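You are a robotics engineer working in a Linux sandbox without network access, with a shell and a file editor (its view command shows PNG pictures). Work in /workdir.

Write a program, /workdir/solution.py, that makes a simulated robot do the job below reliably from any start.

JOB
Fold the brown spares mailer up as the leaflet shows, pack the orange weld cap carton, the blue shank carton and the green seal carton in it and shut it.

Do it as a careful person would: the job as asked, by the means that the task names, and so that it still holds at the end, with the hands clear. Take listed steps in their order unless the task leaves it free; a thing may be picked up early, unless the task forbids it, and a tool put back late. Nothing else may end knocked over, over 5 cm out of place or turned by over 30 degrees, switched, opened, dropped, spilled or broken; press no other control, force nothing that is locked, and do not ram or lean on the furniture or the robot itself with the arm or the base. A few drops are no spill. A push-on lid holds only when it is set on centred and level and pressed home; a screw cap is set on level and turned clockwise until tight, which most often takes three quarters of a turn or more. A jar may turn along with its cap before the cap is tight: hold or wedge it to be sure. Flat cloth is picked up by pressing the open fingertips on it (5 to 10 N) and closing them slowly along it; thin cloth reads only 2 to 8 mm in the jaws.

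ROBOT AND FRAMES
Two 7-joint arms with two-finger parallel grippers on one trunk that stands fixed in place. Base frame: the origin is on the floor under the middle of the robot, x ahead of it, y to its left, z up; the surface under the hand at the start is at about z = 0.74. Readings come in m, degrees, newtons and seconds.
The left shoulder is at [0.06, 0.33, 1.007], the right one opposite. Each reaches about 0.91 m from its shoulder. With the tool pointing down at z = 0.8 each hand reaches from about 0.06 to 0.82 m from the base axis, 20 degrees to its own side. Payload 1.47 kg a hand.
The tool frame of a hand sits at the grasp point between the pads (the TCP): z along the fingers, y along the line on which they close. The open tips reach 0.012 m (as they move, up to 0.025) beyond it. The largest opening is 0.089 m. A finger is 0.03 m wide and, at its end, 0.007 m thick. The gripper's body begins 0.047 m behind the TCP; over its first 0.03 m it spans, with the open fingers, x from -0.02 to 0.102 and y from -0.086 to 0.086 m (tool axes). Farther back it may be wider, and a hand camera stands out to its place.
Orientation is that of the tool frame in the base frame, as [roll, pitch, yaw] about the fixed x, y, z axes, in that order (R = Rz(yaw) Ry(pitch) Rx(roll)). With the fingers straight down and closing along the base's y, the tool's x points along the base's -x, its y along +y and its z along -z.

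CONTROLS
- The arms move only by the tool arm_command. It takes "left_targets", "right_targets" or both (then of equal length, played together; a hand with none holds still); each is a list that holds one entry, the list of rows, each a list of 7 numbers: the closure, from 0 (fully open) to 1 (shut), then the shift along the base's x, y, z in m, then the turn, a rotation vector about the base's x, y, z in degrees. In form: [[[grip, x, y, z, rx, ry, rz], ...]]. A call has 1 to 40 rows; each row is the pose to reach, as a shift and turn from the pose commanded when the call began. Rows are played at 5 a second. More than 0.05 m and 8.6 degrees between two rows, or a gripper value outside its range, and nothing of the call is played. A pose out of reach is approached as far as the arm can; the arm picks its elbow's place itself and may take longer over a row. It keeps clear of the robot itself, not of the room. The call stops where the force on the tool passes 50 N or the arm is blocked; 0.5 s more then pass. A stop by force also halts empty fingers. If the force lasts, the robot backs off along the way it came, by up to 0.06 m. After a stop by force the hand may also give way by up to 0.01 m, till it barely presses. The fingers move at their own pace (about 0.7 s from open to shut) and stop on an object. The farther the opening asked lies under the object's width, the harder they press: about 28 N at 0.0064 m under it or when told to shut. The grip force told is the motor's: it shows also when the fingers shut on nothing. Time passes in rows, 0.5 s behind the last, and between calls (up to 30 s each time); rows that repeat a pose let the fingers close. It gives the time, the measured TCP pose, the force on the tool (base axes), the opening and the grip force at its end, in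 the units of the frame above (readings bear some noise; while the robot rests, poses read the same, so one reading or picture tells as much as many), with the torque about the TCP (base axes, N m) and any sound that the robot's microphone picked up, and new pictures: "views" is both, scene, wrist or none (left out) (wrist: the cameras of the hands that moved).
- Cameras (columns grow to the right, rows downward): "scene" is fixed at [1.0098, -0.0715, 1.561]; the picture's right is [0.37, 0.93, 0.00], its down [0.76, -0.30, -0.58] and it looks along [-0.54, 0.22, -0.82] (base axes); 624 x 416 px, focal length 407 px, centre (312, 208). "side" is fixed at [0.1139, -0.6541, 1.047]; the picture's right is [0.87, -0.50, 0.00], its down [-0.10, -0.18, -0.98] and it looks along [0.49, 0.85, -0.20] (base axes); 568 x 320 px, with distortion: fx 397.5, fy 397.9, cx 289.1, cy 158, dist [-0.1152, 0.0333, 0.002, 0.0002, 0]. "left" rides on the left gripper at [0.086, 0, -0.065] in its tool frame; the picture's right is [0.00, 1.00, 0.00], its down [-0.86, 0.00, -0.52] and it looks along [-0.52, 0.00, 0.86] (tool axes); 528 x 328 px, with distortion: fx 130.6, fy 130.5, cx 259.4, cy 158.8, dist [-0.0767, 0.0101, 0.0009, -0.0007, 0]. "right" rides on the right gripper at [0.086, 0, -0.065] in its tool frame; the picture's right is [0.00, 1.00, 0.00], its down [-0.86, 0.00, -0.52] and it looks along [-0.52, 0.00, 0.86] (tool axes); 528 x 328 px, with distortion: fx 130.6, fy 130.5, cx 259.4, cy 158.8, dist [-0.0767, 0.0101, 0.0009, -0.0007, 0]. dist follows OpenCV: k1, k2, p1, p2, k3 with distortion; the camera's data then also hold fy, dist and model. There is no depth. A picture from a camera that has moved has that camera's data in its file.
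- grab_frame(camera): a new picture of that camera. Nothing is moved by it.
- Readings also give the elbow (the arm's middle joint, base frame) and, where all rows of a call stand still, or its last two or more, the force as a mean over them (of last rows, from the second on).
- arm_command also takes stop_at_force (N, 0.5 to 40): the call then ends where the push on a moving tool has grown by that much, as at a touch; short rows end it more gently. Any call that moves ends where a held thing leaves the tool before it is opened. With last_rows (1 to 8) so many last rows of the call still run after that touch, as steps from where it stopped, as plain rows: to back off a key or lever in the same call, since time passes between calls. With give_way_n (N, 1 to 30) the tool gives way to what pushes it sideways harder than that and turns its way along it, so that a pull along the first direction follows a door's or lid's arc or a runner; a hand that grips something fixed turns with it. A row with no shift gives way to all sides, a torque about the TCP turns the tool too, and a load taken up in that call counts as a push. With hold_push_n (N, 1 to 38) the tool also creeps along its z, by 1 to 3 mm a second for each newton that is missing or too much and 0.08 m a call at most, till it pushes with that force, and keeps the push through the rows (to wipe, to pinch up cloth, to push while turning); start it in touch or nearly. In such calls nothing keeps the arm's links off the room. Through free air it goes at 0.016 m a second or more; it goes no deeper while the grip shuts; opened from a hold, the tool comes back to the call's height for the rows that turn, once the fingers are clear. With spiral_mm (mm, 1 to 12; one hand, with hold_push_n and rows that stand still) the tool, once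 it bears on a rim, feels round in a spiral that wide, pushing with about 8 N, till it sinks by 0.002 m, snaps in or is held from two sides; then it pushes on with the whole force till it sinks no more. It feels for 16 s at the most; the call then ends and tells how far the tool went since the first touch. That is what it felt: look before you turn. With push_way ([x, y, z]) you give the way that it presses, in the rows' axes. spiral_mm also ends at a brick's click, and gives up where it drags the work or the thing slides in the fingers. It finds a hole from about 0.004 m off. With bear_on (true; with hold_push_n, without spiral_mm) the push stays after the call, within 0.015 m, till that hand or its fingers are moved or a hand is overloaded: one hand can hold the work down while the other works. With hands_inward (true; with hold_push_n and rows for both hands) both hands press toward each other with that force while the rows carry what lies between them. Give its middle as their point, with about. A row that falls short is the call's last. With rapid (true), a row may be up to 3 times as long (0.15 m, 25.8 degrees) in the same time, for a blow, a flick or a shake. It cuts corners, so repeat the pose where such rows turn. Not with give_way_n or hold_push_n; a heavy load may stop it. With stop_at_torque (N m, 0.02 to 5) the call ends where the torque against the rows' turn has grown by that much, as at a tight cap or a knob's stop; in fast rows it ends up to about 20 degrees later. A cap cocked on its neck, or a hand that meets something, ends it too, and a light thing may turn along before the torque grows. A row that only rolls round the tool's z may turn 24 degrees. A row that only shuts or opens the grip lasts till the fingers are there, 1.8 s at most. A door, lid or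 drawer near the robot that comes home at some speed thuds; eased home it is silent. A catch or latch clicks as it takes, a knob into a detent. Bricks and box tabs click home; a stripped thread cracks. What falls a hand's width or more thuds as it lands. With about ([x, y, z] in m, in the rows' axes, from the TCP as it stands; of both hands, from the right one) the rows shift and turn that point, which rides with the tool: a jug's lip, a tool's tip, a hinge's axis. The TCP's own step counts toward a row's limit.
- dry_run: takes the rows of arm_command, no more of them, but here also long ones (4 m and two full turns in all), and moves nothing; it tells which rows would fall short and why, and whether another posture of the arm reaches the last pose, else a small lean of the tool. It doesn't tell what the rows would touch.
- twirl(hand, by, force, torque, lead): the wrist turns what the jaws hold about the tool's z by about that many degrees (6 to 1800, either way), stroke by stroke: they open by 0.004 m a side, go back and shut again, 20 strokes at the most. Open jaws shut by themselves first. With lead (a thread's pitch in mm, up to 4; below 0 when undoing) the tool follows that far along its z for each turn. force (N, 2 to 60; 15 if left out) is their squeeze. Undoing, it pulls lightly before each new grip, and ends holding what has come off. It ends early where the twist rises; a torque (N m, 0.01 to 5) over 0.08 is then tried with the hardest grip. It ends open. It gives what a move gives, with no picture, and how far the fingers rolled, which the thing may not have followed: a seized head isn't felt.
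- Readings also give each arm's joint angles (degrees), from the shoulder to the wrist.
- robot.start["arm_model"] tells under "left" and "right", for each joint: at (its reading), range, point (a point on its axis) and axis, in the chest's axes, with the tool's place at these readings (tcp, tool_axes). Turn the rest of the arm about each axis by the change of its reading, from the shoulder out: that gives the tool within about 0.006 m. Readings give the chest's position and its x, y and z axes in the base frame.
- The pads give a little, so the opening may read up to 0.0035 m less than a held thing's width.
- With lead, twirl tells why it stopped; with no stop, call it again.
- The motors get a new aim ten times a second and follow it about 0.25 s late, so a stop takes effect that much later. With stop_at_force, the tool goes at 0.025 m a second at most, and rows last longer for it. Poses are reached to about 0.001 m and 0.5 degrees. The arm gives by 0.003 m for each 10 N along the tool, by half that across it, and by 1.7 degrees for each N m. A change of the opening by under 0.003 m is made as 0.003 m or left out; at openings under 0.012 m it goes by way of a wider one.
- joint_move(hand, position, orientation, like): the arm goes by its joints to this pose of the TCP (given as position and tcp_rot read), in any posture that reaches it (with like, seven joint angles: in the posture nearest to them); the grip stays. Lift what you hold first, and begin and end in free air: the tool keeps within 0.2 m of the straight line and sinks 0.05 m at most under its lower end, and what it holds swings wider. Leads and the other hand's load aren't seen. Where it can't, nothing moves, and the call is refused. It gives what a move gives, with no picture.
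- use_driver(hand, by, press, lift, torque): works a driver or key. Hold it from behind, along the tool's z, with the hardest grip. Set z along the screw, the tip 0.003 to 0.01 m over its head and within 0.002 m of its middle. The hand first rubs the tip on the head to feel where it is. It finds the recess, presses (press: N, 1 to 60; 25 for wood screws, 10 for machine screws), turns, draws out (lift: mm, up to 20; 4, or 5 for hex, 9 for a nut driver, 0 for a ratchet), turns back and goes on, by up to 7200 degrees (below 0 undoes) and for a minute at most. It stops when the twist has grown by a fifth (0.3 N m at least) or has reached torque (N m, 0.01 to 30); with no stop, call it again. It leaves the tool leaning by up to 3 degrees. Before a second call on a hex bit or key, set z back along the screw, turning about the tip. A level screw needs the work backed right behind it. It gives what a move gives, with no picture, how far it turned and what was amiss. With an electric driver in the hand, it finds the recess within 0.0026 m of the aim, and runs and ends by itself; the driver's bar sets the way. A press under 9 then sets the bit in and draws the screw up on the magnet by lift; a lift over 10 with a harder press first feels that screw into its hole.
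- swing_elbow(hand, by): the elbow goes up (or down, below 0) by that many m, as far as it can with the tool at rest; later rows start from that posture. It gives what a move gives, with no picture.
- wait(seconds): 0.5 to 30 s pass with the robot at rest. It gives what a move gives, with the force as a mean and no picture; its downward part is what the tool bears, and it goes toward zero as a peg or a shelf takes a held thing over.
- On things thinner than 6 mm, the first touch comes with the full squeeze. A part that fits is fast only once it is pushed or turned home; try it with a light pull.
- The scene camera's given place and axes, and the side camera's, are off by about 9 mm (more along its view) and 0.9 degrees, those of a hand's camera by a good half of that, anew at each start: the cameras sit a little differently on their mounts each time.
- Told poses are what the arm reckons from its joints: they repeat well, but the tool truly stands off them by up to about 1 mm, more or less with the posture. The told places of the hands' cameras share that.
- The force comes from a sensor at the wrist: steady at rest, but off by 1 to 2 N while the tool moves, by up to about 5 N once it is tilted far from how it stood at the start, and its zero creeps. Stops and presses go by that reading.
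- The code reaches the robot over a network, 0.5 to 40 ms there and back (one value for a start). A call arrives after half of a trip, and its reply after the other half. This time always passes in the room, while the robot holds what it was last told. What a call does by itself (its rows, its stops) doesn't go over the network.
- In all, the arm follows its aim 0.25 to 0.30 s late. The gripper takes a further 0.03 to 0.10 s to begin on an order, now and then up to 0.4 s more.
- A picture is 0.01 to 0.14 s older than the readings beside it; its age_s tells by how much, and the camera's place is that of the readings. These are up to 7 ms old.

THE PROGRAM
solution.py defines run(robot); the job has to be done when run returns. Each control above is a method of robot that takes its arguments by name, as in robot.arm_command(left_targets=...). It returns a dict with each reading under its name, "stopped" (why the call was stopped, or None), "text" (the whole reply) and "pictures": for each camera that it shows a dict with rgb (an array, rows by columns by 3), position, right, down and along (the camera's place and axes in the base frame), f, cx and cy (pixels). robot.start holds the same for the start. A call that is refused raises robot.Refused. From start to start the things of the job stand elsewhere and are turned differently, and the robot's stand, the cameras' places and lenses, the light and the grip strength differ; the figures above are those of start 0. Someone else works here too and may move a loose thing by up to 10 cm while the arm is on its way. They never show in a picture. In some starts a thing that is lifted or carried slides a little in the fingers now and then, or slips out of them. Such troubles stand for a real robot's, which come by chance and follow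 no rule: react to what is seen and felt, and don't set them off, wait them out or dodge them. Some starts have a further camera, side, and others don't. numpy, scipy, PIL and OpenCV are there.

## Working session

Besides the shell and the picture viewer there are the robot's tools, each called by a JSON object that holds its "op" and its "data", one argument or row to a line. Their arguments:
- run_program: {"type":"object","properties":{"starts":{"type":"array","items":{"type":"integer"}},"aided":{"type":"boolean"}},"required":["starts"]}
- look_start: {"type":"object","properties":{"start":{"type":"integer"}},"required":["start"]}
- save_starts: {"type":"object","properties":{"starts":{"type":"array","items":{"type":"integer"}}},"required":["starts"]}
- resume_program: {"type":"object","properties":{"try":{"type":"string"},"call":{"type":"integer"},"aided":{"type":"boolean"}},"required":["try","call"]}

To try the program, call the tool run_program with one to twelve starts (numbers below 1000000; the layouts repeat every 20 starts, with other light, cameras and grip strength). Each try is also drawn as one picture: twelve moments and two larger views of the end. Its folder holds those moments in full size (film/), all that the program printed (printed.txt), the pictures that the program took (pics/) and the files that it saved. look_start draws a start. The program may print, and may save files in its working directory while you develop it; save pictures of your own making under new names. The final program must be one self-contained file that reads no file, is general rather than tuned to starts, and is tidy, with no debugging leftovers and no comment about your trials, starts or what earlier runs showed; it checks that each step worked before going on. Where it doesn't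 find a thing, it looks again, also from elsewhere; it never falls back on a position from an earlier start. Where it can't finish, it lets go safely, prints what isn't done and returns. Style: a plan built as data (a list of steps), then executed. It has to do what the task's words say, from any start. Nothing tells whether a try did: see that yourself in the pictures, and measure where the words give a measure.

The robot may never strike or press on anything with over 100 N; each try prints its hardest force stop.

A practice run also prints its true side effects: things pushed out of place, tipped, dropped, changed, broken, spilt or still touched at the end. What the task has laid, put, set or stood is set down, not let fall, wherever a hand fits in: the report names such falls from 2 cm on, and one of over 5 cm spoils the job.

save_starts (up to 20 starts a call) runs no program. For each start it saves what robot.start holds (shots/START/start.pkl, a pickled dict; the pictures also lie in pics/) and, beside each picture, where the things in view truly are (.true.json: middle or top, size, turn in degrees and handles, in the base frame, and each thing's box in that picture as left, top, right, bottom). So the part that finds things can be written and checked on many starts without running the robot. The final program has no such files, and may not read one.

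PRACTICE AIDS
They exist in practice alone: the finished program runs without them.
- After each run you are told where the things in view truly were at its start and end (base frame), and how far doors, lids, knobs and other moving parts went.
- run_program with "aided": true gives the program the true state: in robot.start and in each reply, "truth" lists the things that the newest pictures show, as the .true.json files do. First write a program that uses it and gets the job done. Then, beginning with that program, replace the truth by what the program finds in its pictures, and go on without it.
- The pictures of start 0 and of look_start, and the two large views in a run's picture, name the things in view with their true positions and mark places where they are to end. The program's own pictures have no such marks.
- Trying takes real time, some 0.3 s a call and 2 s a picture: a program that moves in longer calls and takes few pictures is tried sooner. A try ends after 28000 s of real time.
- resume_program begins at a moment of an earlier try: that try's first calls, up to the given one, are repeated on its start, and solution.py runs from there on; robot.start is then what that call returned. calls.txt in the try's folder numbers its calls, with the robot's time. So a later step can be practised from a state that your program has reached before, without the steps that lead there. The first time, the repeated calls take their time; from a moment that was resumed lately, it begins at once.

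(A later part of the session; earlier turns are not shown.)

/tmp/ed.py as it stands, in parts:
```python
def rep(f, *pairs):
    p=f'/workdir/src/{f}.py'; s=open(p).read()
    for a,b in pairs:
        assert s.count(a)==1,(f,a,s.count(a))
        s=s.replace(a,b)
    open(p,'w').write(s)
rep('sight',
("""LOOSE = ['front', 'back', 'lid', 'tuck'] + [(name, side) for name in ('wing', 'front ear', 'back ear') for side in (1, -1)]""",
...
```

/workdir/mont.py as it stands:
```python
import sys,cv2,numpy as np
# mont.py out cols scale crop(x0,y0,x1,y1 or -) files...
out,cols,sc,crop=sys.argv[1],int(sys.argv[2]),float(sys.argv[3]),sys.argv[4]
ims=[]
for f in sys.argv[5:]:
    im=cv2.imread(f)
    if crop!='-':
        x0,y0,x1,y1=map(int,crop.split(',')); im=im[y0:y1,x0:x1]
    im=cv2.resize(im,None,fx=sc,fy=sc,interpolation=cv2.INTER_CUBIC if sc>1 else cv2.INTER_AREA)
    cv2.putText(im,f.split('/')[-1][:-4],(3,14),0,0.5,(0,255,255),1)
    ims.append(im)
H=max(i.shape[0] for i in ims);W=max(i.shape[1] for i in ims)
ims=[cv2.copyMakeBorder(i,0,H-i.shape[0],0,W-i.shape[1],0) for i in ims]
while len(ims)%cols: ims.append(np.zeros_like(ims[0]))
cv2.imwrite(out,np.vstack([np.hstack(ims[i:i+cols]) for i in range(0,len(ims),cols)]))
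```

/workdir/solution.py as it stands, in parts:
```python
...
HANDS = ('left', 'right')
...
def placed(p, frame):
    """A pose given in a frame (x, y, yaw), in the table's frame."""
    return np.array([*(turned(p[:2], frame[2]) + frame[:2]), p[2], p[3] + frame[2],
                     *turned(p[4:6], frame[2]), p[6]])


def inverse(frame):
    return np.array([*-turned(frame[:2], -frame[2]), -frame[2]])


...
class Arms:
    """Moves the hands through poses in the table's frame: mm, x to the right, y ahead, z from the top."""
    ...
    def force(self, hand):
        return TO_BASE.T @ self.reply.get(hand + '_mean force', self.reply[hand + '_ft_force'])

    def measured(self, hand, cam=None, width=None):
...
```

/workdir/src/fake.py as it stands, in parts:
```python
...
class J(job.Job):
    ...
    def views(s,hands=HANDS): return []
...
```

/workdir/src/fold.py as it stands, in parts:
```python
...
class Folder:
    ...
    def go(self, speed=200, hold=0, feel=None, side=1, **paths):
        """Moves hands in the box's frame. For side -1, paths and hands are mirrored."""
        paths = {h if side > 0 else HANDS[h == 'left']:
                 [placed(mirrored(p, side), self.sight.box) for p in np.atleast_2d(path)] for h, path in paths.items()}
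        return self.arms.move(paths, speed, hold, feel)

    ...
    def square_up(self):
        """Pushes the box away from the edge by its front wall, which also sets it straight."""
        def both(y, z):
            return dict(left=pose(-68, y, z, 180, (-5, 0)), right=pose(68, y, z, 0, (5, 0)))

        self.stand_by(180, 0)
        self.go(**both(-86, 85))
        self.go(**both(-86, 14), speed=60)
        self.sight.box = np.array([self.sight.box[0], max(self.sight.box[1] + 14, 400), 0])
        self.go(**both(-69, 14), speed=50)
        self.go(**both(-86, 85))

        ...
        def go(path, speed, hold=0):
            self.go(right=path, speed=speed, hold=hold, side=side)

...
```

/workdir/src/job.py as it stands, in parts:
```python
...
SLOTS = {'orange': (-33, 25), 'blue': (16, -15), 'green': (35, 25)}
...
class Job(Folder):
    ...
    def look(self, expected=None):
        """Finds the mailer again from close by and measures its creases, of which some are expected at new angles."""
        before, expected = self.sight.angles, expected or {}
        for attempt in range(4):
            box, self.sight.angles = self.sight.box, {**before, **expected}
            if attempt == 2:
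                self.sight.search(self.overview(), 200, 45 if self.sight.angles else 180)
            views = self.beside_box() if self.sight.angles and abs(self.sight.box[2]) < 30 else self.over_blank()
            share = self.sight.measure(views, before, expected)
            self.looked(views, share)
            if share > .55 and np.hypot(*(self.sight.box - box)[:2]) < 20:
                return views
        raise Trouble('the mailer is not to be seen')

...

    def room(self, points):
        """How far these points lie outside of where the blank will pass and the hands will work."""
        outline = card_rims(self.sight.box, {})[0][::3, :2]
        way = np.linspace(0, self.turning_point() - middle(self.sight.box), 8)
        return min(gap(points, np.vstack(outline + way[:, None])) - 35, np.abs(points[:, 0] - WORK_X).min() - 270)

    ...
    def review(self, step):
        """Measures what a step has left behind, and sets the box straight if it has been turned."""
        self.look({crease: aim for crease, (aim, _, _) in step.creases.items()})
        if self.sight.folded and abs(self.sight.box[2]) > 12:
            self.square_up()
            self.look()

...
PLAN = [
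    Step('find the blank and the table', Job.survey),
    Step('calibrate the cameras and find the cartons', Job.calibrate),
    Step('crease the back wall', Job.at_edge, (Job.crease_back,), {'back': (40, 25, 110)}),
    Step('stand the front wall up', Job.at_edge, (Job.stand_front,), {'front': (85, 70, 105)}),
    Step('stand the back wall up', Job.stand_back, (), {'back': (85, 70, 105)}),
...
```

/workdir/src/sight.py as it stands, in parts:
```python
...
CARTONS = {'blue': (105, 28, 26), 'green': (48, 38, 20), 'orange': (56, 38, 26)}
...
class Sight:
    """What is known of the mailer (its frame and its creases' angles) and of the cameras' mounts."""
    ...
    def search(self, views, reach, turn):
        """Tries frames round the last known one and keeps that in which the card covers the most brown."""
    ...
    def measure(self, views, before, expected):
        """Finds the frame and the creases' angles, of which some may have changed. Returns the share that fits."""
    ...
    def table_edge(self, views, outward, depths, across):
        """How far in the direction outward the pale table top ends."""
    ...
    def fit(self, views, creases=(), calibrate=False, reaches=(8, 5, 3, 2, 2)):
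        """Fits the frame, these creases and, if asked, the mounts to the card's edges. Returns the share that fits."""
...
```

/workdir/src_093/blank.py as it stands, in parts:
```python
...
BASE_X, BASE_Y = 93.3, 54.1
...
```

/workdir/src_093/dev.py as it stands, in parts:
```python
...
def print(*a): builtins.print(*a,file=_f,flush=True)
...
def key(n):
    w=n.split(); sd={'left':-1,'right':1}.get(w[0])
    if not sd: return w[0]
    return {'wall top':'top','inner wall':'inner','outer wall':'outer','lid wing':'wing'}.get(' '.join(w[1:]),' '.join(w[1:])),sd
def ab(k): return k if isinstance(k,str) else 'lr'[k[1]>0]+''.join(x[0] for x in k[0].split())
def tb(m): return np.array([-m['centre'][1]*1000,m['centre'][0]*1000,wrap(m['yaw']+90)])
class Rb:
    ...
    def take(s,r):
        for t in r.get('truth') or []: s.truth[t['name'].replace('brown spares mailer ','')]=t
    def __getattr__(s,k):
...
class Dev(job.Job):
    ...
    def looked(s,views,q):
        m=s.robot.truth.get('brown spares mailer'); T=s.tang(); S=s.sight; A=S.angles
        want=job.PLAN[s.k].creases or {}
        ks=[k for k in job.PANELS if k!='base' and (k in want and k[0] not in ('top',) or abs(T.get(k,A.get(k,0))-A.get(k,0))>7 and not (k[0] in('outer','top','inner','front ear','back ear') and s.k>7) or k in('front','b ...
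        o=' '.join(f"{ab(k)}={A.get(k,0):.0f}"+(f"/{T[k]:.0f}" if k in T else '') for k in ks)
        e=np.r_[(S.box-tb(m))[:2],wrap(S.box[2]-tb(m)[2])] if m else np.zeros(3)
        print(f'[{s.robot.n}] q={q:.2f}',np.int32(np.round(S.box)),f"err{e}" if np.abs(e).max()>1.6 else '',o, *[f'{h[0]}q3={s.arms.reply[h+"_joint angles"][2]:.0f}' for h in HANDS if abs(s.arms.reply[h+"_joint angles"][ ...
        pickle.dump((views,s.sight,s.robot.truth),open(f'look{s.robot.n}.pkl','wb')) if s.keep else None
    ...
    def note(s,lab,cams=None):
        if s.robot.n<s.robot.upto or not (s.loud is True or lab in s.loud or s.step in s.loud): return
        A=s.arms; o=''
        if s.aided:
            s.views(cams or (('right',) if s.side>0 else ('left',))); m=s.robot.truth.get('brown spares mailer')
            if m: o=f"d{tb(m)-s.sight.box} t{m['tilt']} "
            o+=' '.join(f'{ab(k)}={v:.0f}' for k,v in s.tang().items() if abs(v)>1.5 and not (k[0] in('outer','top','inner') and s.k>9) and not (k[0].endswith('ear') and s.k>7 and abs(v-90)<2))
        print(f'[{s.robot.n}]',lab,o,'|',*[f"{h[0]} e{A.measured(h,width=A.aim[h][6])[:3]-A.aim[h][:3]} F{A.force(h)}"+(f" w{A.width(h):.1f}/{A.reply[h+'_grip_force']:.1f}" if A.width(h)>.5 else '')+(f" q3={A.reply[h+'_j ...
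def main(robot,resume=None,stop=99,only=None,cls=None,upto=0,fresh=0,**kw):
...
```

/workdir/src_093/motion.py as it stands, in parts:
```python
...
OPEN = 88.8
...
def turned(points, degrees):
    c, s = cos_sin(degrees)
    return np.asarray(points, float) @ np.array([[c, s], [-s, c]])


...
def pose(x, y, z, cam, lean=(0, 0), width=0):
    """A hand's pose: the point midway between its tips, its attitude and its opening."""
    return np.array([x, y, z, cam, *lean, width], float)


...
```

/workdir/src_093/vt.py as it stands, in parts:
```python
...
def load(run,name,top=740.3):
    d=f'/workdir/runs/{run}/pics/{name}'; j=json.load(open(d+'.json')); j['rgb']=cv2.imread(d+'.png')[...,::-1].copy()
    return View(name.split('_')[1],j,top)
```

```bash
cd /workdir; cp solution.py /workdir/sol_094.py; cat > src/probe.py <<'EOF'
from dev import *
import dev
def main(robot):
    r=robot.start; A=Arms(robot)
    T={}
    for c in ('left','right','scene','side'):
        try: g=robot.grab_frame(camera=c)
        except Exception: continue
        for t in g.get('truth') or []: T[t['name'].replace('brown spares mailer ','')]=t
    m=T['brown spares mailer']; b=tb(m)
    dev.print('box',b,m.get('tilt'),{ab(key(n)):t['now'] for n,t in T.items() if 'now' in t})
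    for h in HANDS: dev.print(h,placed(A.measured(h),inverse(b)),'F',A.force(h),r[h+'_grip_force'],r[h+'_joint angles'])
    dev.print(r['text'][:200])
EOF
printf "import sys; sys.path.insert(0,'/workdir/src')\nimport probe\ndef run(robot): probe.main(robot)\n" > solution.py
```

```text
(no output)
```

{"op": "resume_program", "data": {
  "try": "094_start30",
  "call": 335,
  "aided": true
}}

```text
start 30: the program ran to its end; ended at 707 s after 4 calls; force stops 0; side effects: spares mailer front is still touched; spares mailer right dust is still touched; picture: runs/095_start30/film.png
truly, at the start (base frame, m): brown spares mailer middle [0.536, 0.073, 0.741], turned 70.0 degrees; orange weld cap carton middle [0.563, 0.33, 0.753], turned -34.0 degrees; brown spares mailer inside top [0.533, 0.074, 0.743], turned 70.0 degrees; blue shank carton middle [0.567, -0.293, 0.753], turned 85.0 degrees; green seal carton middle [0.642, 0.358, 0.75], turned -104.0 degrees; brown spares mailer left inner wall middle [0.475, -0.093, 0.741], turned to 0.0 degrees (shut 90.0, open 0.0); brown spares mailer left wall top middle [0.485, -0.066, 0.741], turned to 0.0 degrees (shut 90.0, open 0.0); brown spares mailer left outer wall middle [0.495, -0.039, 0.741], turned to -0.0 degrees (shut 90.0, open 0.0); brown spares mailer left back ear middle [0.423, -0.006, 0.741], turned to 0.0 degrees (shut 90.0, open 0.0); brown spares mailer left front ear middle [0.57, -0.061, 0.741], turned to -0.0 degrees (shut 90.0, open 0.0); brown spares mailer left lid wing middle [0.353, 0.034, 0.741], turned to 0.0 degrees (shut 90.0, open 0.0); brown spares mailer right lid wing middle [0.423, 0.222, 0.741], turned to 0.0 degrees (shut 90.0, open 0.0); brown spares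 mailer back wall middle [0.462, 0.1, 0.741], turned to -0.0 degrees (shut 90.0, open 0.0); brown spares mailer lid middle [0.389, 0.128, 0.741], turned to -0.0 degrees (shut 90.0, open 0.0); brown spares mailer right back ear middle [0.503, 0.206, 0.741], turned to 0.0 degrees (shut 90.0, open 0.0); brown spares mailer tuck flap middle [0.319, 0.154, 0.741], turned to -0.0 degrees (shut 90.0, open 0.0)
truly, at the end (base frame, m): orange weld cap carton middle [0.47, 0.059, 0.764], turned 90.0 degrees; blue shank carton middle [0.423, 0.008, 0.76], turned 89.0 degrees; green seal carton middle [0.46, -0.011, 0.76], turned -91.0 degrees; brown spares mailer right lid wing middle [0.463, -0.075, 0.851], turned to 28.5 degrees (shut 90.0, open 0.0); brown spares mailer front wall middle [0.382, 0.024, 0.767], turned to 88.8 degrees (shut 90.0, open 0.0); brown spares mailer left wall top middle [0.435, 0.113, 0.797], turned to 91.3 degrees (shut 90.0, open 0.0); brown spares mailer left inner wall middle [0.437, 0.11, 0.772], turned to 87.9 degrees (shut 90.0, open 0.0); brown spares mailer left outer wall middle [0.437, 0.117, 0.772], turned to 89.4 degrees (shut 90.0, open 0.0); brown spares mailer right wall top middle [0.433, -0.067, 0.797], turned to 92.6 degrees (shut 90.0, open 0.0); brown spares mailer right outer wall middle [0.435, -0.07, 0.772], turned to 89.5 degrees (shut 90.0, open 0.0); brown spares mailer right inner wall middle [0.435, -0.063, 0.772], turned to 86.6 degrees (shut 90.0, open 0.0); brown spares mailer left lid wing middle [0.473, 0.123, 0.854], turned to 0.3 degrees (shut 90.0, open 0.0); brown spares mailer lid middle [0.473, 0.023, 0.853], turned to 8.4 degrees (shut 90.0, open 0.0); brown spares mailer back wall middle [0.489, 0.023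, 0.777], turned to 91.5 degrees (shut 90.0, open 0.0); brown spares mailer tuck flap middle [0.437, 0.023, 0.901], turned to 79.8 degrees (shut 90.0, open 0.0); leaflet middle [0.883, 0.032, 0.873], turned -89.0 degrees
truly, parts that move: brown spares mailer left inner wall turns from 90 (shut) to 0 (open) degrees: 0 at the start, 0 to 109.8 on the way, 87.9 at the end; brown spares mailer left wall top turns from 90 (shut) to 0 (open) degrees: 0 at the start, -0.2 to 94.4 on the way, 91.3 at the end; brown spares mailer left outer wall turns from 90 (shut) to 0 (open) degrees: -0 at the start, -0 to 90.6 on the way, 89.4 at the end; brown spares mailer left back ear turns from 90 (shut) to 0 (open) degrees: 0 at the start, -23 to 141.5 on the way, 89.5 at the end; brown spares mailer left front ear turns from 90 (shut) to 0 (open) degrees: -0 at the start, -42.8 to 144.9 on the way, 89.4 at the end; brown spares mailer left lid wing turns from 90 (shut) to 0 (open) degrees: 0 at the start, -0.3 to 0.6 on the way, 0.3 at the end; brown spares mailer right lid wing turns from 90 (shut) to 0 (open) degrees: 0 at the start, 0 to 28.5 on the way, 28.5 at the end; brown spares mailer back wall turns from 90 (shut) to 0 (open) degrees: -0 at the start, -0 to 146.3 on the way, 91.5 at the end
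```

{"op": "resume_program", "data": {
  "try": "094_start30",
  "call": 336,
  "aided": true
}}

```text
start 30: the program ran to its end; ended at 715 s after 4 calls; force stops 0; side effects: spares mailer front is still touched; spares mailer right dust is still touched; picture: runs/096_start30/film.png
truly, at the start (base frame, m): brown spares mailer middle [0.536, 0.073, 0.741], turned 70.0 degrees; orange weld cap carton middle [0.563, 0.33, 0.753], turned -34.0 degrees; brown spares mailer inside top [0.533, 0.074, 0.743], turned 70.0 degrees; blue shank carton middle [0.567, -0.293, 0.753], turned 85.0 degrees; green seal carton middle [0.642, 0.358, 0.75], turned -104.0 degrees; brown spares mailer left inner wall middle [0.475, -0.093, 0.741], turned to 0.0 degrees (shut 90.0, open 0.0); brown spares mailer left wall top middle [0.485, -0.066, 0.741], turned to 0.0 degrees (shut 90.0, open 0.0); brown spares mailer left outer wall middle [0.495, -0.039, 0.741], turned to -0.0 degrees (shut 90.0, open 0.0); brown spares mailer left back ear middle [0.423, -0.006, 0.741], turned to 0.0 degrees (shut 90.0, open 0.0); brown spares mailer left front ear middle [0.57, -0.061, 0.741], turned to -0.0 degrees (shut 90.0, open 0.0); brown spares mailer left lid wing middle [0.353, 0.034, 0.741], turned to 0.0 degrees (shut 90.0, open 0.0); brown spares mailer right lid wing middle [0.423, 0.222, 0.741], turned to 0.0 degrees (shut 90.0, open 0.0); brown spares mailer back wall middle [0.462, 0.1, 0.741], turned to -0.0 degrees (shut 90.0, open 0.0); brown spares mailer lid middle [0.389, 0.128, 0.741], turned to -0.0 degrees (shut 90.0, open 0.0); brown spares mailer right back ear middle [0.503, 0.206, 0.741], turned to 0.0 degrees (shut 90.0, open 0.0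); brown spares mailer tuck flap middle [0.319, 0.154, 0.741], turned to -0.0 degrees (shut 90.0, open 0.0)
truly, at the end (base frame, m): brown spares mailer middle [0.441, 0.048, 0.745], turned -88.0 degrees; orange weld cap carton middle [0.471, 0.084, 0.762], turned 93.0 degrees; brown spares mailer inside top [0.445, 0.048, 0.747], turned -88.0 degrees; blue shank carton middle [0.426, 0.031, 0.759], turned 92.0 degrees; green seal carton middle [0.465, 0.014, 0.758], turned -87.0 degrees; brown spares mailer right lid wing middle [0.468, -0.027, 0.85], turned to 111.3 degrees (shut 90.0, open 0.0); brown spares mailer front wall middle [0.384, 0.046, 0.767], turned to 87.5 degrees (shut 90.0, open 0.0); brown spares mailer right wall top middle [0.441, -0.043, 0.796], turned to 92.6 degrees (shut 90.0, open 0.0); brown spares mailer right outer wall middle [0.442, -0.046, 0.771], turned to 89.5 degrees (shut 90.0, open 0.0); brown spares mailer left wall top middle [0.434, 0.138, 0.796], turned to 91.3 degrees (shut 90.0, open 0.0); brown spares mailer right inner wall middle [0.442, -0.039, 0.771], turned to 86.6 degrees (shut 90.0, open 0.0); brown spares mailer left inner wall middle [0.436, 0.134, 0.771], turned to 87.9 degrees (shut 90.0, open 0.0); brown spares mailer left outer wall middle [0.436, 0.141, 0.771], turned to 89.4 degrees (shut 90.0, open 0.0); brown spares mailer lid middle [0.482, 0.049, 0.852], turned to 3.4 degrees (shut 90.0, open 0.0); brown spares mailer back wall middle [0.492, 0.049, 0.775], turned to 91.5 degrees (shut 90.0, open 0.0); brown spares mailer tuck flap middle [0.452, 0.048, 0.904], turned to 79.5 degrees (shut 90.0, open 0.0)
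truly, parts that move: brown spares mailer left inner wall turns from 90 (shut) to 0 (open) degrees: 0 at the start, 0 to 87.9 on the way, 87.9 at the end; brown spares mailer left wall top turns from 90 (shut) to 0 (open) degrees: 0 at the start, 0 to 91.3 on the way, 91.3 at the end; brown spares mailer left outer wall turns from 90 (shut) to 0 (open) degrees: -0 at the start, -0 to 89.4 on the way, 89.4 at the end; brown spares mailer left back ear turns from 90 (shut) to 0 (open) degrees: 0 at the start, 0 to 0 on the way, 0 at the end; brown spares mailer left front ear turns from 90 (shut) to 0 (open) degrees: -0 at the start, -0 to -0 on the way, -0 at the end; brown spares mailer left lid wing turns from 90 (shut) to 0 (open) degrees: 0 at the start, 0 to 0.3 on the way, 0.3 at the end; brown spares mailer right lid wing turns from 90 (shut) to 0 (open) degrees: 0 at the start, 0 to 111.3 on the way, 111.3 at the end; brown spares mailer back wall turns from 90 (shut) to 0 (open) degrees: -0 at the start, -0 to 91.5 on the way, 91.5 at the end
```

```bash
cd /workdir && for d in $(ls -d runs/* | tail -2); do echo $d; cat $d/log.txt; ls $d/pics | grep png | tail -4; done
```

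```text
runs/095_start30
box [-23. 438.   0.] 5 {'rw': 28.5, 'lfe': 89.4, 'front': 88.8, 'lt': 91.3, 'li': 87.9, 'lo': 89.4, 'rt': 92.6, 'rbe': 89.5, 'ro': 89.5, 'ri': 86.6, 'lbe': 89.5, 'lw': 0.3, 'lid': 8.4, 'back': 91.5, 'tuck': 79.8}
left [ -50.7  -55.7   30.3 -181.1  -18.2   -7.3    3.3] F [-0.9 -3.4  1.8] 22.5 [17.7, 2.8, 22.6, 152.7, 47.8, 10.9, 82.9]
right [109.   36.1  88.8 344.2  37.8   0.1   0. ] F [0.3 1.8 0.1] 20.1 [-21.4, 10.4, 39.7, 134.8, 53.1, 37.7, 79.7]
t: 706.9
left_position: [0.3792, 0.0814, 0.7935]
left_tcp_rot: [172.1, 18.0, 87.6]
left_ft_force: [-3.4, 0.9, 1.8]
left_ft_torque: [-0.16, 0.23, -0.48]
left_grip_width: 0.0033
left_grip_force: 22.5
le
384_left.png
385_right.png
386_scene.png
387_side.png
runs/096_start30
box [-48. 441.   2.] 4 {'rw': 111.3, 'front': 87.5, 'rt': 92.6, 'ro': 89.5, 'lt': 91.3, 'ri': 86.6, 'li': 87.9, 'lo': 89.4, 'lid': 3.4, 'back': 91.5, 'tuck': 79.5}
left [ -31.2  -56.6   28.7 -181.5  -18.    -7.     3.3] F [-4.6 -1.6  0.4] 22.1 [17.8, 2.9, 22.3, 153.0, 47.4, 10.3, 84.7]
right [ 87.8  27.3  86.4 342.4  43.6 -21.8   0. ] F [ 4.6  0.3 -1.1] 19.0 [-18.2, 9.6, 47.8, 140.1, 107.7, 22.2, 31.1]
t: 714.9
left_position: [0.3801, 0.0847, 0.7919]
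left_tcp_rot: [172.3, 17.8, 89.3]
left_ft_force: [-1.7, 4.4, 0.5]
left_mean force: [-1.59, 4.59, 0.44]
left_ft_torque: [0.15, 0.22, 0.36]
left_grip_wid
386_left.png
387_right.png
388_scene.png
389_side.png
```

```bash
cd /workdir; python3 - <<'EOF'
import glob,re,collections
d=collections.defaultdict(list)
for f in sorted(glob.glob('runs/07[3-9]*/log.txt')+glob.glob('runs/08*/log.txt')):
    k=None
    for l in open(f):
        m=re.match(r'==(\d+)',l)
        if m: k=int(m.group(1))
        if 'q=' in l:
            for n,a,t in re.findall(r'(\w+)=(-?\d+)/(-?\d+)',l):
                own={2:['back'],3:['front'],4:['back'],6:['rfe','rbe'],7:['lfe','lbe'],8:['lo'],9:['ro'],13:['tuck'],16:['lid']}.get(k,[])
                if n in own: d[k,n].append(f'{a}/{t}')
for k in sorted(d): print(k,' '.join(d[k][:14]))
EOF
cat src/vt.py src/clear.py
```

```text
(2, 'back') 0/-0 0/-0 0/-0 0/-0 0/-0 0/-0 0/-0 0/-0 0/-0 0/-0 0/-0 0/-0 0/-0 0/-0
(6, 'rbe') 85/83 84/83 85/82 85/82 85/82 84/82 85/82 84/82 85/83 85/83 84/83 84/82
(6, 'rfe') 88/86 85/87 96/87 89/86 85/86 80/84 92/86 85/86 96/86 89/87 85/87 88/84
(7, 'lbe') 95/82 85/83 84/82 91/82 96/82 95/82 92/82 91/84 96/82 100/82 92/82
(7, 'lfe') 108/85 102/95 85/85 85/86 88/85 96/85 92/85 100/85 84/86 89/85 96/85 96/85
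(8, 'lo') 42/40 38/40 38/41 38/41 102/89 106/90 106/90 54/52 38/41 42/43 42/43 90/89 98/89 102/89
(9, 'ro') 90/90 98/89 94/89 90/90 94/89 94/90 94/89 90/89 98/89 90/89 94/89 90/89
(13, 'tuck') 80/80 77/79 79/79 82/80 78/79 78/80 78/80 80/80 80/82
"""offline vision helpers"""
import pickle,json,glob,time
from sight import *
np.set_printoptions(precision=1,suppress=True,linewidth=200)
def truth(n):
    T={}
    for f in glob.glob(f'/workdir/shots/{n}/pics/*.true.json'):
        for x in json.load(open(f))['things']: T[x['name'].replace('brown spares mailer ','')]=x
    return T
def tbox(m): return np.array([-m['centre'][1]*1000,m['centre'][0]*1000,wrap(m['yaw']+90)])
def overlay(v,S,z=2,crop=True):
    im=cv2.resize(np.uint8(np.clip(v.rgb[...,::-1]*190,0,255)),None,fx=z,fy=z,interpolation=cv2.INTER_CUBIC)
    px=v.project(card_rims(S.box,S.angles)[0],S.mounts[v.hand])
    for p in px: cv2.circle(im,tuple(np.int32((p+.5)*z-.5+.5).tolist()),0,(255,0,0))
    for p in outline_matches(v,S.mounts[v.hand],S.box,S.angles,2)[3]: cv2.circle(im,tuple(np.int32((p+.5)*z).tolist()),0,(0,0,255))
    return im
if __name__=='__main__':
    ims=[]
    for n in range(20):
        st=pickle.load(open(f'/workdir/shots/{n}/start.pkl','rb')); T=truth(n)
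        V=[View(h,st['pictures'][h],740) for h in HANDS]; S=Sight(); t=time.time()
        S.search(V,312,180); b=S.box-tbox(T['brown spares mailer']); t1=time.time()-t
        q=S.fit(V,calibrate=True,reaches=(8,8,5,3,2,2))
        print(n,b,S.box-tbox(T['brown spares mailer']),f'q={q:.2f} n={len(S.miss)} mean={S.miss.mean():.2f} sd={S.miss.std():.2f}',S.mounts['left'],S.mounts['right'],f'{t1:.1f} {time.time()-t:.1f}s',T['brown spares mailer']['size'])
        if n in (3,18): ims+= [np.hstack([overlay(v,S) for v in V])]
    cv2.imwrite('/workdir/v/m.png',np.vstack(ims))
def load(run,name,top=740.3):
    d=f'/workdir/runs/{run}/pics/{name}'; j=json.load(open(d+'.json')); j['rgb']=cv2.imread(d+'.png')[...,::-1].copy()
    return View(name.split('_')[1],j,top)
"""offline clearance between gripper and panels"""
from blank import *
np.set_printoptions(precision=1,suppress=True,linewidth=200)
def _box(x0,x1,y0,y1,h0,h1,step=4):
    g=[np.linspace(a,b,max(2,int(abs(b-a)/step)+2)) for a,b in((x0,x1),(y0,y1),(h0,h1))]
    P=np.stack(np.meshgrid(*g,indexing='ij'),-1); m=np.ones(P.shape[:3],bool); m[1:-1,1:-1,1:-1]=False
    return P[m]
def grip_pts(w):
    """tool frame points (x, y, height above tip)"""
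    o={}; h=w/2; fl=np.interp(w,[0,45,89],[50,70,82]); d=np.interp(w,[0,45,89],[0,1.5,16.8])
    f=[_box(-15,15,h,h+7,0,10,2),_box(-15,15,h,h+12,10,42,3)]
    for t in np.linspace(0,1,6): f.append(_box(-15,15,h+(12-8)*1+t*(fl-h-16),h+12+t*(fl-h-12),42+20*t,46+20*t,4))
    f.append(_box(-15,15,fl-20,fl,62,100,5))
    f=np.vstack(f); o['fin']=np.vstack([f,f*[1,-1,1]]); 
    o['tip']=o['fin'][o['fin'][:,2]<=42]; o['knuckle']=o['fin'][o['fin'][:,2]>42]; del o['fin']
    o['body']=np.vstack([_box(-26,26,-52,52,72-d,105-d,6),_box(-55,35,-52,52,105-d,145-d,6),_box(-42,42,-42,42,145-d,260-d,8)])
    o['cam']=np.vstack([_box(82,112,-22,22,90-d,120-d,5),_box(35,100,-15,15,115-d,150-d,6)])
    return o
def world(p):
    R=attitude(p[3],p[4:6]); return {k:(v*[1,1,-1])@R.T+p[:3] for k,v in grip_pts(p[6]).items()}
def pdist(P,poly):
    poly=np.array(poly,float); a=poly; b=np.roll(poly,-1,0); e=b-a
    d=P[:,None,:2]-a; t=np.clip((d*e).sum(-1)/(e*e).sum(-1),0,1); dd=np.linalg.norm(d-t[...,None]*e,axis=-1).min(1)
    cr=e[:,0]*d[...,1]-e[:,1]*d[...,0]; ins=(cr>=0).all(1)|(cr<=0).all(1)
    return np.hypot(np.where(ins,0,dd),P[:,2]-HINGE_Z)-CARD/2
def nm(k): return k if isinstance(k,str) else k[0]+'-+'[k[1]>0]
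def clr(p,ang,lim=8,skip=(),extra=()):
    W=world(p); pl=panel_places(ang); o=[]
    for k,(_,_,_,poly) in PANELS.items():
        if k in skip: continue
        R,t=pl[k]
        for part,P in W.items():
            d=pdist((P-t)@R,poly).min()
            if d<lim: o.append(f'{part}/{nm(k)}:{d:.0f}')
    for part,P in W.items():
        if P[:,2].min()<(0 if part=='tip' else lim): o.append(f'{part}/table:{P[:,2].min():.0f}')
        for n,c,s in extra:
            d=np.linalg.norm(np.maximum(np.abs(P-c)-np.array(s)/2,0),axis=1).min()
            if d<lim: o.append(f'{part}/{n}:{d:.0f}')
    return ' '.join(o)
def hh(p,q):
    from scipy.spatial import cKDTree
    return cKDTree(np.vstack(list(world(p).values()))).query(np.vstack(list(world(q).values())))[0].min()
def state(front=84,back=84,lid=0,tuck=0,fe=(0,0),be=(0,0),wing=(0,0),chain=((0,0,0),(0,0,0))):
    a=dict(front=front,back=back,lid=lid,tuck=tuck)
    for i,s in enumerate((-1,1)):
        a['front ear',s]=fe[i]; a['back ear',s]=be[i]; a['wing',s]=wing[i]
        for n,v in zip(('outer','top','inner'),chain[i]): a[n,s]=v
    return a
def draw(file,items,scale=1.3):
    """items: list of (angles,[poses]); three orthographic views each"""
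    rows=[]
    for ang,ps in items:
        pl=panel_places(ang); ims=[]
        for ax in ((0,2),(1,2),(0,1)):
            im=np.full((int(260*scale),int(340*scale),3),255,np.uint8)
            off=np.array([170,20 if ax[1]==2 else 130])
            px=lambda P:np.int32(np.c_[(P[:,ax[0]]+off[0])*scale,im.shape[0]-(P[:,ax[1]]+off[1])*scale])
            for p,c in zip(ps,((200,120,120),(120,190,120))):
                for P in world(p).values():
                    for u in px(P): cv2.circle(im,tuple(map(int,u)),0,c)
            for k,(_,_,_,poly) in PANELS.items():
                R,t=pl[k]; cv2.polylines(im,[px(np.c_[poly,np.full(len(poly),HINGE_Z)]@R.T+t)],True,(20,60,160))
            ims.append(im)
        rows.append(np.hstack(ims))
    cv2.imwrite(file,np.vstack(rows))
```

{"op": "resume_program", "data": {
  "try": "094_start30",
  "call": 364,
  "aided": true
}}

```text
start 30: the program ran to its end; ended at 770 s after 4 calls; force stops 0; side effects: spares mailer lid is still touched; spares mailer flap is still touched; spares mailer right roll is still touched; picture: runs/097_start30/film.png
truly, at the start (base frame, m): brown spares mailer middle [0.536, 0.073, 0.741], turned 70.0 degrees; orange weld cap carton middle [0.563, 0.33, 0.753], turned -34.0 degrees; brown spares mailer inside top [0.533, 0.074, 0.743], turned 70.0 degrees; blue shank carton middle [0.567, -0.293, 0.753], turned 85.0 degrees; green seal carton middle [0.642, 0.358, 0.75], turned -104.0 degrees; brown spares mailer left inner wall middle [0.475, -0.093, 0.741], turned to 0.0 degrees (shut 90.0, open 0.0); brown spares mailer left wall top middle [0.485, -0.066, 0.741], turned to 0.0 degrees (shut 90.0, open 0.0); brown spares mailer left outer wall middle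 [0.495, -0.039, 0.741], turned to -0.0 degrees (shut 90.0, open 0.0); brown spares mailer left back ear middle [0.423, -0.006, 0.741], turned to 0.0 degrees (shut 90.0, open 0.0); brown spares mailer left front ear middle [0.57, -0.061, 0.741], turned to -0.0 degrees (shut 90.0, open 0.0); brown spares mailer left lid wing middle [0.353, 0.034, 0.741], turned to 0.0 degrees (shut 90.0, open 0.0); brown spares mailer right lid wing middle [0.423, 0.222, 0.741], turned to 0.0 degrees (shut 90.0, open 0.0); brown spares mailer back wall middle [0.462, 0.1, 0.741], turned to -0.0 degrees (shut 90.0, open 0.0); brown spares mailer lid middle [0.389, 0.128, 0.741], turned to -0.0 degrees (shut 90.0, open 0.0); brown spares mailer right back ear middle [0.503, 0.206, 0.741], turned to 0.0 degrees (shut 90.0, open 0.0); brown spares mailer tuck flap middle [0.319, 0.154, 0.741], turned to -0.0 degrees (shut 90.0, open 0.0)
truly, at the end (base frame, m): blue shank carton middle [0.402, 0.027, 0.756], turned 96.0 degrees; green seal carton middle [0.443, 0.013, 0.753], turned -83.0 degrees; brown spares mailer tuck flap middle [0.408, 0.044, 0.875], turned to 102.4 degrees (shut 90.0, open 0.0); brown spares mailer right wall top middle [0.425, -0.045, 0.792], turned to 94.1 degrees (shut 90.0, open 0.0); brown spares mailer lid middle [0.447, 0.048, 0.84], turned to 22.7 degrees (shut 90.0, open 0.0); brown spares mailer right lid wing middle [0.44, -0.043, 0.835], turned to 64.3 degrees (shut 90.0, open 0.0); brown spares mailer right outer wall middle [0.425, -0.048, 0.767], turned to 89.5 degrees (shut 90.0, open 0.0); brown spares mailer right inner wall middle [0.425, -0.041, 0.767], turned to 85.5 degrees (shut 90.0, open 0.0); brown spares mailer left lid wing middle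 [0.421, 0.129, 0.834], turned to 87.5 degrees (shut 90.0, open 0.0); brown spares mailer back wall middle [0.469, 0.051, 0.767], turned to 91.5 degrees (shut 90.0, open 0.0); brown spares mailer front wall middle [0.362, 0.04, 0.767], turned to 89.4 degrees (shut 90.0, open 0.0); brown spares mailer left wall top middle [0.406, 0.135, 0.792], turned to 91.3 degrees (shut 90.0, open 0.0); brown spares mailer left inner wall middle [0.407, 0.131, 0.767], turned to 87.9 degrees (shut 90.0, open 0.0); brown spares mailer left outer wall middle [0.406, 0.138, 0.767], turned to 89.5 degrees (shut 90.0, open 0.0); leaflet middle [0.883, 0.032, 0.873], turned -89.0 degrees
truly, parts that move: brown spares mailer left inner wall turns from 90 (shut) to 0 (open) degrees: 0 at the start, 0 to 87.9 on the way, 87.9 at the end; brown spares mailer left wall top turns from 90 (shut) to 0 (open) degrees: 0 at the start, 0 to 91.3 on the way, 91.3 at the end; brown spares mailer left outer wall turns from 90 (shut) to 0 (open) degrees: -0 at the start, -0 to 89.5 on the way, 89.5 at the end; brown spares mailer left back ear turns from 90 (shut) to 0 (open) degrees: 0 at the start, 0 to 0 on the way, 0 at the end; brown spares mailer left front ear turns from 90 (shut) to 0 (open) degrees: -0 at the start, -0 to -0 on the way, -0 at the end; brown spares mailer left lid wing turns from 90 (shut) to 0 (open) degrees: 0 at the start, 0 to 149.5 on the way, 87.5 at the end; brown spares mailer right lid wing turns from 90 (shut) to 0 (open) degrees: 0 at the start, 0 to 111.3 on the way, 64.3 at the end; brown spares mailer back wall turns from 90 (shut) to 0 (open) degrees: -0 at the start, -0 to 91.6 on the way, 91.5 at the end
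```

{"op": "resume_program", "data": {
  "try": "094_start30",
  "call": 368,
  "aided": true
}}

```text
start 30: the program ran to its end; ended at 780 s after 4 calls; force stops 1, the hardest at 50 N; side effects: spares mailer lid is still touched; spares mailer flap is still touched; spares mailer right side is still touched; spares mailer right roll is still touched; picture: runs/098_start30/film.png
truly, at the start (base frame, m): brown spares mailer middle [0.536, 0.073, 0.741], turned 70.0 degrees; orange weld cap carton middle [0.563, 0.33, 0.753], turned -34.0 degrees; brown spares mailer inside top [0.533, 0.074, 0.743], turned 70.0 degrees; blue shank carton middle [0.567, -0.293, 0.753], turned 85.0 degrees; green seal carton middle [0.642, 0.358, 0.75], turned -104.0 degrees; brown spares mailer left inner wall middle [0.475, -0.093, 0.741], turned to 0.0 degrees (shut 90.0, open 0.0); brown spares mailer left wall top middle [0.485, -0.066, 0.741], turned to 0.0 degrees (shut 90.0, open 0.0); brown spares mailer left outer wall middle [0.495, -0.039, 0.741], turned to -0.0 degrees (shut 90.0, open 0.0); brown spares mailer left back ear middle [0.423, -0.006, 0.741], turned to 0.0 degrees (shut 90.0, open 0.0); brown spares mailer left front ear middle [0.57, -0.061, 0.741], turned to -0.0 degrees (shut 90.0, open 0.0); brown spares mailer left lid wing middle [0.353, 0.034, 0.741], turned to 0.0 degrees (shut 90.0, open 0.0); brown spares mailer right lid wing middle [0.423, 0.222, 0.741], turned to 0.0 degrees (shut 90.0, open 0.0); brown spares mailer back wall middle [0.462, 0.1, 0.741], turned to -0.0 degrees (shut 90.0, open 0.0); brown spares mailer lid middle [0.389, 0.128, 0.741], turned to -0.0 degrees (shut 90.0, open 0.0); brown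 spares mailer right back ear middle [0.503, 0.206, 0.741], turned to 0.0 degrees (shut 90.0, open 0.0); brown spares mailer tuck flap middle [0.319, 0.154, 0.741], turned to -0.0 degrees (shut 90.0, open 0.0)
truly, at the end (base frame, m): brown spares mailer middle [0.384, 0.046, 0.741], turned -74.0 degrees; blue shank carton middle [0.374, 0.026, 0.756], turned 106.0 degrees; brown spares mailer lid middle [0.408, 0.052, 0.837], turned to 30.5 degrees (shut 90.0, open 0.0); brown spares mailer right wall top middle [0.409, -0.041, 0.792], turned to 95.0 degrees (shut 90.0, open 0.0); brown spares mailer right lid wing middle [0.421, -0.04, 0.83], turned to 55.5 degrees (shut 90.0, open 0.0); brown spares mailer tuck flap middle [0.367, 0.04, 0.866], turned to 103.7 degrees (shut 90.0, open 0.0); brown spares mailer right outer wall middle [0.41, -0.044, 0.767], turned to 89.5 degrees (shut 90.0, open 0.0); brown spares mailer right inner wall middle [0.408, -0.038, 0.767], turned to 85.2 degrees (shut 90.0, open 0.0); brown spares mailer back wall middle [0.436, 0.06, 0.767], turned to 91.4 degrees (shut 90.0, open 0.0); brown spares mailer front wall middle [0.332, 0.031, 0.767], turned to 89.4 degrees (shut 90.0, open 0.0); brown spares mailer left lid wing middle [0.37, 0.128, 0.828], turned to 87.5 degrees (shut 90.0, open 0.0); brown spares mailer left wall top middle [0.36, 0.132, 0.792], turned to 91.3 degrees (shut 90.0, open 0.0); brown spares mailer left inner wall middle [0.361, 0.129, 0.767], turned to 87.9 degrees (shut 90.0, open 0.0); brown spares mailer left outer wall middle [0.359, 0.136, 0.767], turned to 89.4 degrees (shut 90.0, open 0.0); leaflet middle [0.883, 0.032, 0.873], turned -89.0 degrees
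truly, parts that move: brown spares mailer left inner wall turns from 90 (shut) to 0 (open) degrees: 0 at the start, 0 to 87.9 on the way, 87.9 at the end; brown spares mailer left wall top turns from 90 (shut) to 0 (open) degrees: 0 at the start, 0 to 91.3 on the way, 91.3 at the end; brown spares mailer left outer wall turns from 90 (shut) to 0 (open) degrees: -0 at the start, -0 to 89.5 on the way, 89.4 at the end; brown spares mailer left back ear turns from 90 (shut) to 0 (open) degrees: 0 at the start, 0 to 0 on the way, 0 at the end; brown spares mailer left front ear turns from 90 (shut) to 0 (open) degrees: -0 at the start, -0 to -0 on the way, -0 at the end; brown spares mailer left lid wing turns from 90 (shut) to 0 (open) degrees: 0 at the start, 0 to 87.5 on the way, 87.5 at the end; brown spares mailer right lid wing turns from 90 (shut) to 0 (open) degrees: 0 at the start, 0 to 64.3 on the way, 55.5 at the end; brown spares mailer back wall turns from 90 (shut) to 0 (open) degrees: -0 at the start, -0 to 91.6 on the way, 91.4 at the end
```

```bash
cd /workdir && for d in $(ls -d runs/* | tail -2); do echo $d; grep -v "^left_\|^le$" $d/log.txt; done; python3 mont.py v/m.png 2 1 - $(for d in $(ls -d runs/* | tail -2); do ls $d/pics/*_side.png | tail -1; ls $d/pics/*_right.png | tail -1; done)
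```

```text
runs/097_start30
box [-45. 417.   7.] 0 {'tuck': 102.4, 'rt': 94.1, 'lid': 22.7, 'rw': 64.3, 'ro': 89.5, 'lw': 87.5, 'back': 91.5, 'front': 89.4, 'lt': 91.3, 'li': 87.9, 'lo': 89.5, 'ri': 85.5}
left [  13.8    4.   105.2 -184.5   -1.2    2.5   75.9] F [-1.   6.1  8.8] 20.8 [2.6, 10.6, 36.7, 124.8, -5.1, 47.6, 134.7]
right [105.   10.6  48.5 353.3  30.3  -2.5  71.5] F [ 0.5 -1.5  1.1] 1.0 [17.6, 11.6, 10.0, 136.9, 56.9, 30.7, 67.1]
t: 770.1
left
runs/098_start30
box [-46. 384.  16.] 0 {'lid': 30.5, 'rt': 95.0, 'rw': 55.5, 'tuck': 103.7, 'ro': 89.5, 'ri': 85.2, 'back': 91.4, 'front': 89.4, 'lw': 87.5, 'lt': 91.3, 'li': 87.9, 'lo': 89.4}
left [  23.8    7.4   84.  -197.2   -0.9   -7.3   88.9] F [-3.2 -4.4 12.7] 0.0 [8.4, 7.7, 35.6, 134.3, -17.6, 36.3, 146.3]
right [115.1  24.7  47.  344.3  29.5  -7.   84. ] F [ 2.5 -0.7  1.5] 1.1 [17.8, 12.5, 10.3, 136.6, 57.5, 30.1, 66.7]
t: 780.1
```

View /workdir/v/m.png

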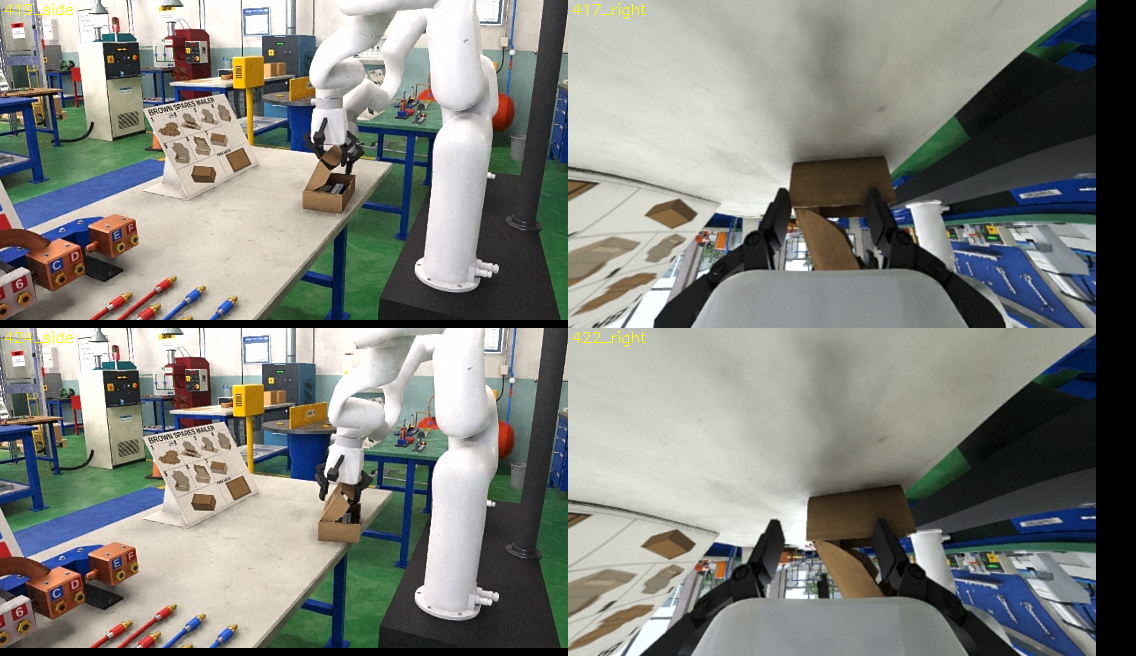

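```bash
cd /workdir; cat > /tmp/ed2.py <<'EOF'
exec(open('/tmp/ed.py').read().split("rep('sight'")[0])
rep('job',
("""            share = self.sight.measure(views, before, expected)
""","""            views += [self.before_wing(side) for side in (1, -1) if ('wing', side) in expected]
            share = self.sight.measure(views, before, expected)
"""),
("""    def room(self, points):
""",'''    def before_wing(self, side):
        """A view from the front, in which a wing of the lid stands out against the table."""
        outside = pose(250, -40, 205, 270, width=OPEN)
        self.go(right=[outside, pose(42, -40, 205, 270, (0, -15), OPEN)], side=side)
        view, = self.views([HANDS[side > 0]])
        self.go(right=outside, side=side)
        return view

    def room(self, points):
'''),
("""and sets the box straight if it has been turned.""","""and pushes the box back if it is askew or near the edge."""),
("""        if self.sight.folded and abs(self.sight.box[2]) > 12:
""","""        if self.sight.folded and (abs(self.sight.box[2]) > 12 or self.sight.box[1] < self.edge + BASE_Y + 15):
"""))
rep('fold',("max(self.sight.box[1] + 14, 400)","max(self.sight.box[1] + 14, self.edge + 98, 400)"))
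EOF
python3 /tmp/ed2.py; cat > src/mkhist.py <<'EOF'
"""mkhist.py run step call 'calib pics' 'look pics' : rebuilds a dev state from an unaided run's pictures"""
import sys,job
from vt import *
run,step,call=sys.argv[1],int(sys.argv[2]),int(sys.argv[3])
C=[load(run,n) for n in sys.argv[4].split()]; S=Sight(); S.search(C[:4],300,180); S.fit(C[:4],calibrate=True); print(S.fit(C,calibrate=True,reaches=(8,8,5,3,2,2)),S.box,S.mounts)
edge=-S.table_edge(C,(0,-1),np.arange(-480.,-150),np.arange(-400.,300,5))
A={}
for st in job.PLAN[:step]: A.update({c:a[0] for c,a in (st.creases or {}).items()})
A.update(front=89,back=91,lid=4); A.update({(e,s):89 for e in('front ear','back ear') for s in(1,-1)})
S.box=np.array([-20,max(400,edge+99),0.]); V=[load(run,n) for n in sys.argv[5].split()]
print(S.measure(V,A,{}),S.box,edge,{k:round(v) for k,v in S.angles.items() if k in('lid','tuck','back')})
pickle.dump({step:(call,{'top':740.3},dict(sight=S,edge=edge,right_end=380,cartons={k:(np.array([*S.box[:2]+v,0]),np.array(job.CARTONS[k])) for k,v in job.SLOTS.items()}))},open(f'/workdir/runs/{run}/hist.pkl','wb'))
EOF
cd src && python3 mkhist.py 094_start30 14 343 "018_left 019_right 021_left 022_right 025_left 026_right 028_left 029_right" "376_left 377_right" && cd .. && ./D "resume=('094_start30',14),fresh=343,keep=True,loud=('shut','fold_wing')"
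```

```text
0.9536036036036036 [-72.5 537.3 159.7] {'left': array([ 3.7, -1.3, -1.8, -0.1, -0. , -0.2]), 'right': array([-0. , -5.5, -9.8,  0.1,  0.1,  0.3])}
0.966499162479062 [-22.9 437.3  -0.5] 337.7398986574518 {'back': 86, 'tuck': 79, 'lid': 5}
```

{"op": "resume_program", "data": {
  "try": "094_start30",
  "call": 343,
  "aided": true
}}

```text
start 30: the program ran to its end; ended at 901 s after 76 calls; force stops 0; side effects: none; picture: runs/099_start30/film.png
truly, at the start (base frame, m): brown spares mailer middle [0.536, 0.073, 0.741], turned 70.0 degrees; orange weld cap carton middle [0.563, 0.33, 0.753], turned -34.0 degrees; brown spares mailer inside top [0.533, 0.074, 0.743], turned 70.0 degrees; blue shank carton middle [0.567, -0.293, 0.753], turned 85.0 degrees; green seal carton middle [0.642, 0.358, 0.75], turned -104.0 degrees; brown spares mailer left inner wall middle [0.475, -0.093, 0.741], turned to 0.0 degrees (shut 90.0, open 0.0); brown spares mailer left wall top middle [0.485, -0.066, 0.741], turned to 0.0 degrees (shut 90.0, open 0.0); brown spares mailer left outer wall middle [0.495, -0.039, 0.741], turned to -0.0 degrees (shut 90.0, open 0.0); brown spares mailer left back ear middle [0.423, -0.006, 0.741], turned to 0.0 degrees (shut 90.0, open 0.0); brown spares mailer left front ear middle [0.57, -0.061, 0.741], turned to -0.0 degrees (shut 90.0, open 0.0); brown spares mailer left lid wing middle [0.353, 0.034, 0.741], turned to 0.0 degrees (shut 90.0, open 0.0); brown spares mailer right lid wing middle [0.423, 0.222, 0.741], turned to 0.0 degrees (shut 90.0, open 0.0); brown spares mailer back wall middle [0.462, 0.1, 0.741], turned to -0.0 degrees (shut 90.0, open 0.0); brown spares mailer lid middle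 [0.389, 0.128, 0.741], turned to -0.0 degrees (shut 90.0, open 0.0); brown spares mailer right back ear middle [0.503, 0.206, 0.741], turned to 0.0 degrees (shut 90.0, open 0.0); brown spares mailer tuck flap middle [0.319, 0.154, 0.741], turned to -0.0 degrees (shut 90.0, open 0.0)
truly, at the end (base frame, m): orange weld cap carton middle [0.476, 0.08, 0.756], turned 91.0 degrees; green seal carton middle [0.469, 0.01, 0.753], turned -88.0 degrees; brown spares mailer left wall top middle [0.442, 0.134, 0.792], turned to 91.2 degrees (shut 90.0, open 0.0); brown spares mailer right wall top middle [0.446, -0.046, 0.792], turned to 92.6 degrees (shut 90.0, open 0.0); brown spares mailer left outer wall middle [0.442, 0.138, 0.767], turned to 89.4 degrees (shut 90.0, open 0.0); brown spares mailer right outer wall middle [0.446, -0.049, 0.767], turned to 89.5 degrees (shut 90.0, open 0.0); brown spares mailer left lid wing middle [0.441, 0.127, 0.774], turned to 88.6 degrees (shut 90.0, open 0.0); brown spares mailer right lid wing middle [0.445, -0.038, 0.774], turned to 88.6 degrees (shut 90.0, open 0.0); brown spares mailer right inner wall middle [0.446, -0.042, 0.767], turned to 86.6 degrees (shut 90.0, open 0.0); brown spares mailer lid middle [0.444, 0.044, 0.792], turned to 89.0 degrees (shut 90.0, open 0.0); brown spares mailer back wall middle [0.497, 0.046, 0.767], turned to 91.5 degrees (shut 90.0, open 0.0); brown spares mailer tuck flap middle [0.392, 0.043, 0.769], turned to 90.5 degrees (shut 90.0, open 0.0); brown spares mailer front wall middle [0.39, 0.043, 0.767], turned to 89.0 degrees (shut 90.0, open 0.0); blue hose coupler middle [0.46, 0.61, 0.748], turned 0.0 degrees; blue hose coupler middle [0.39, 0.61, 0.748], turned 0.0 degrees; red hose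 coupler middle [0.53, 0.61, 0.748], turned 0.0 degrees
truly, parts that move: brown spares mailer left inner wall turns from 90 (shut) to 0 (open) degrees: 0 at the start, 0 to 87.9 on the way, 87.9 at the end; brown spares mailer left wall top turns from 90 (shut) to 0 (open) degrees: 0 at the start, 0 to 91.3 on the way, 91.2 at the end; brown spares mailer left outer wall turns from 90 (shut) to 0 (open) degrees: -0 at the start, -0 to 89.4 on the way, 89.4 at the end; brown spares mailer left back ear turns from 90 (shut) to 0 (open) degrees: 0 at the start, 0 to 0 on the way, 0 at the end; brown spares mailer left front ear turns from 90 (shut) to 0 (open) degrees: -0 at the start, -0 to 89.5 on the way, 89.4 at the end; brown spares mailer left lid wing turns from 90 (shut) to 0 (open) degrees: 0 at the start, 0 to 148.2 on the way, 88.6 at the end; brown spares mailer right lid wing turns from 90 (shut) to 0 (open) degrees: 0 at the start, 0 to 147.8 on the way, 88.6 at the end; brown spares mailer back wall turns from 90 (shut) to 0 (open) degrees: -0 at the start, -0 to 91.5 on the way, 91.5 at the end
```

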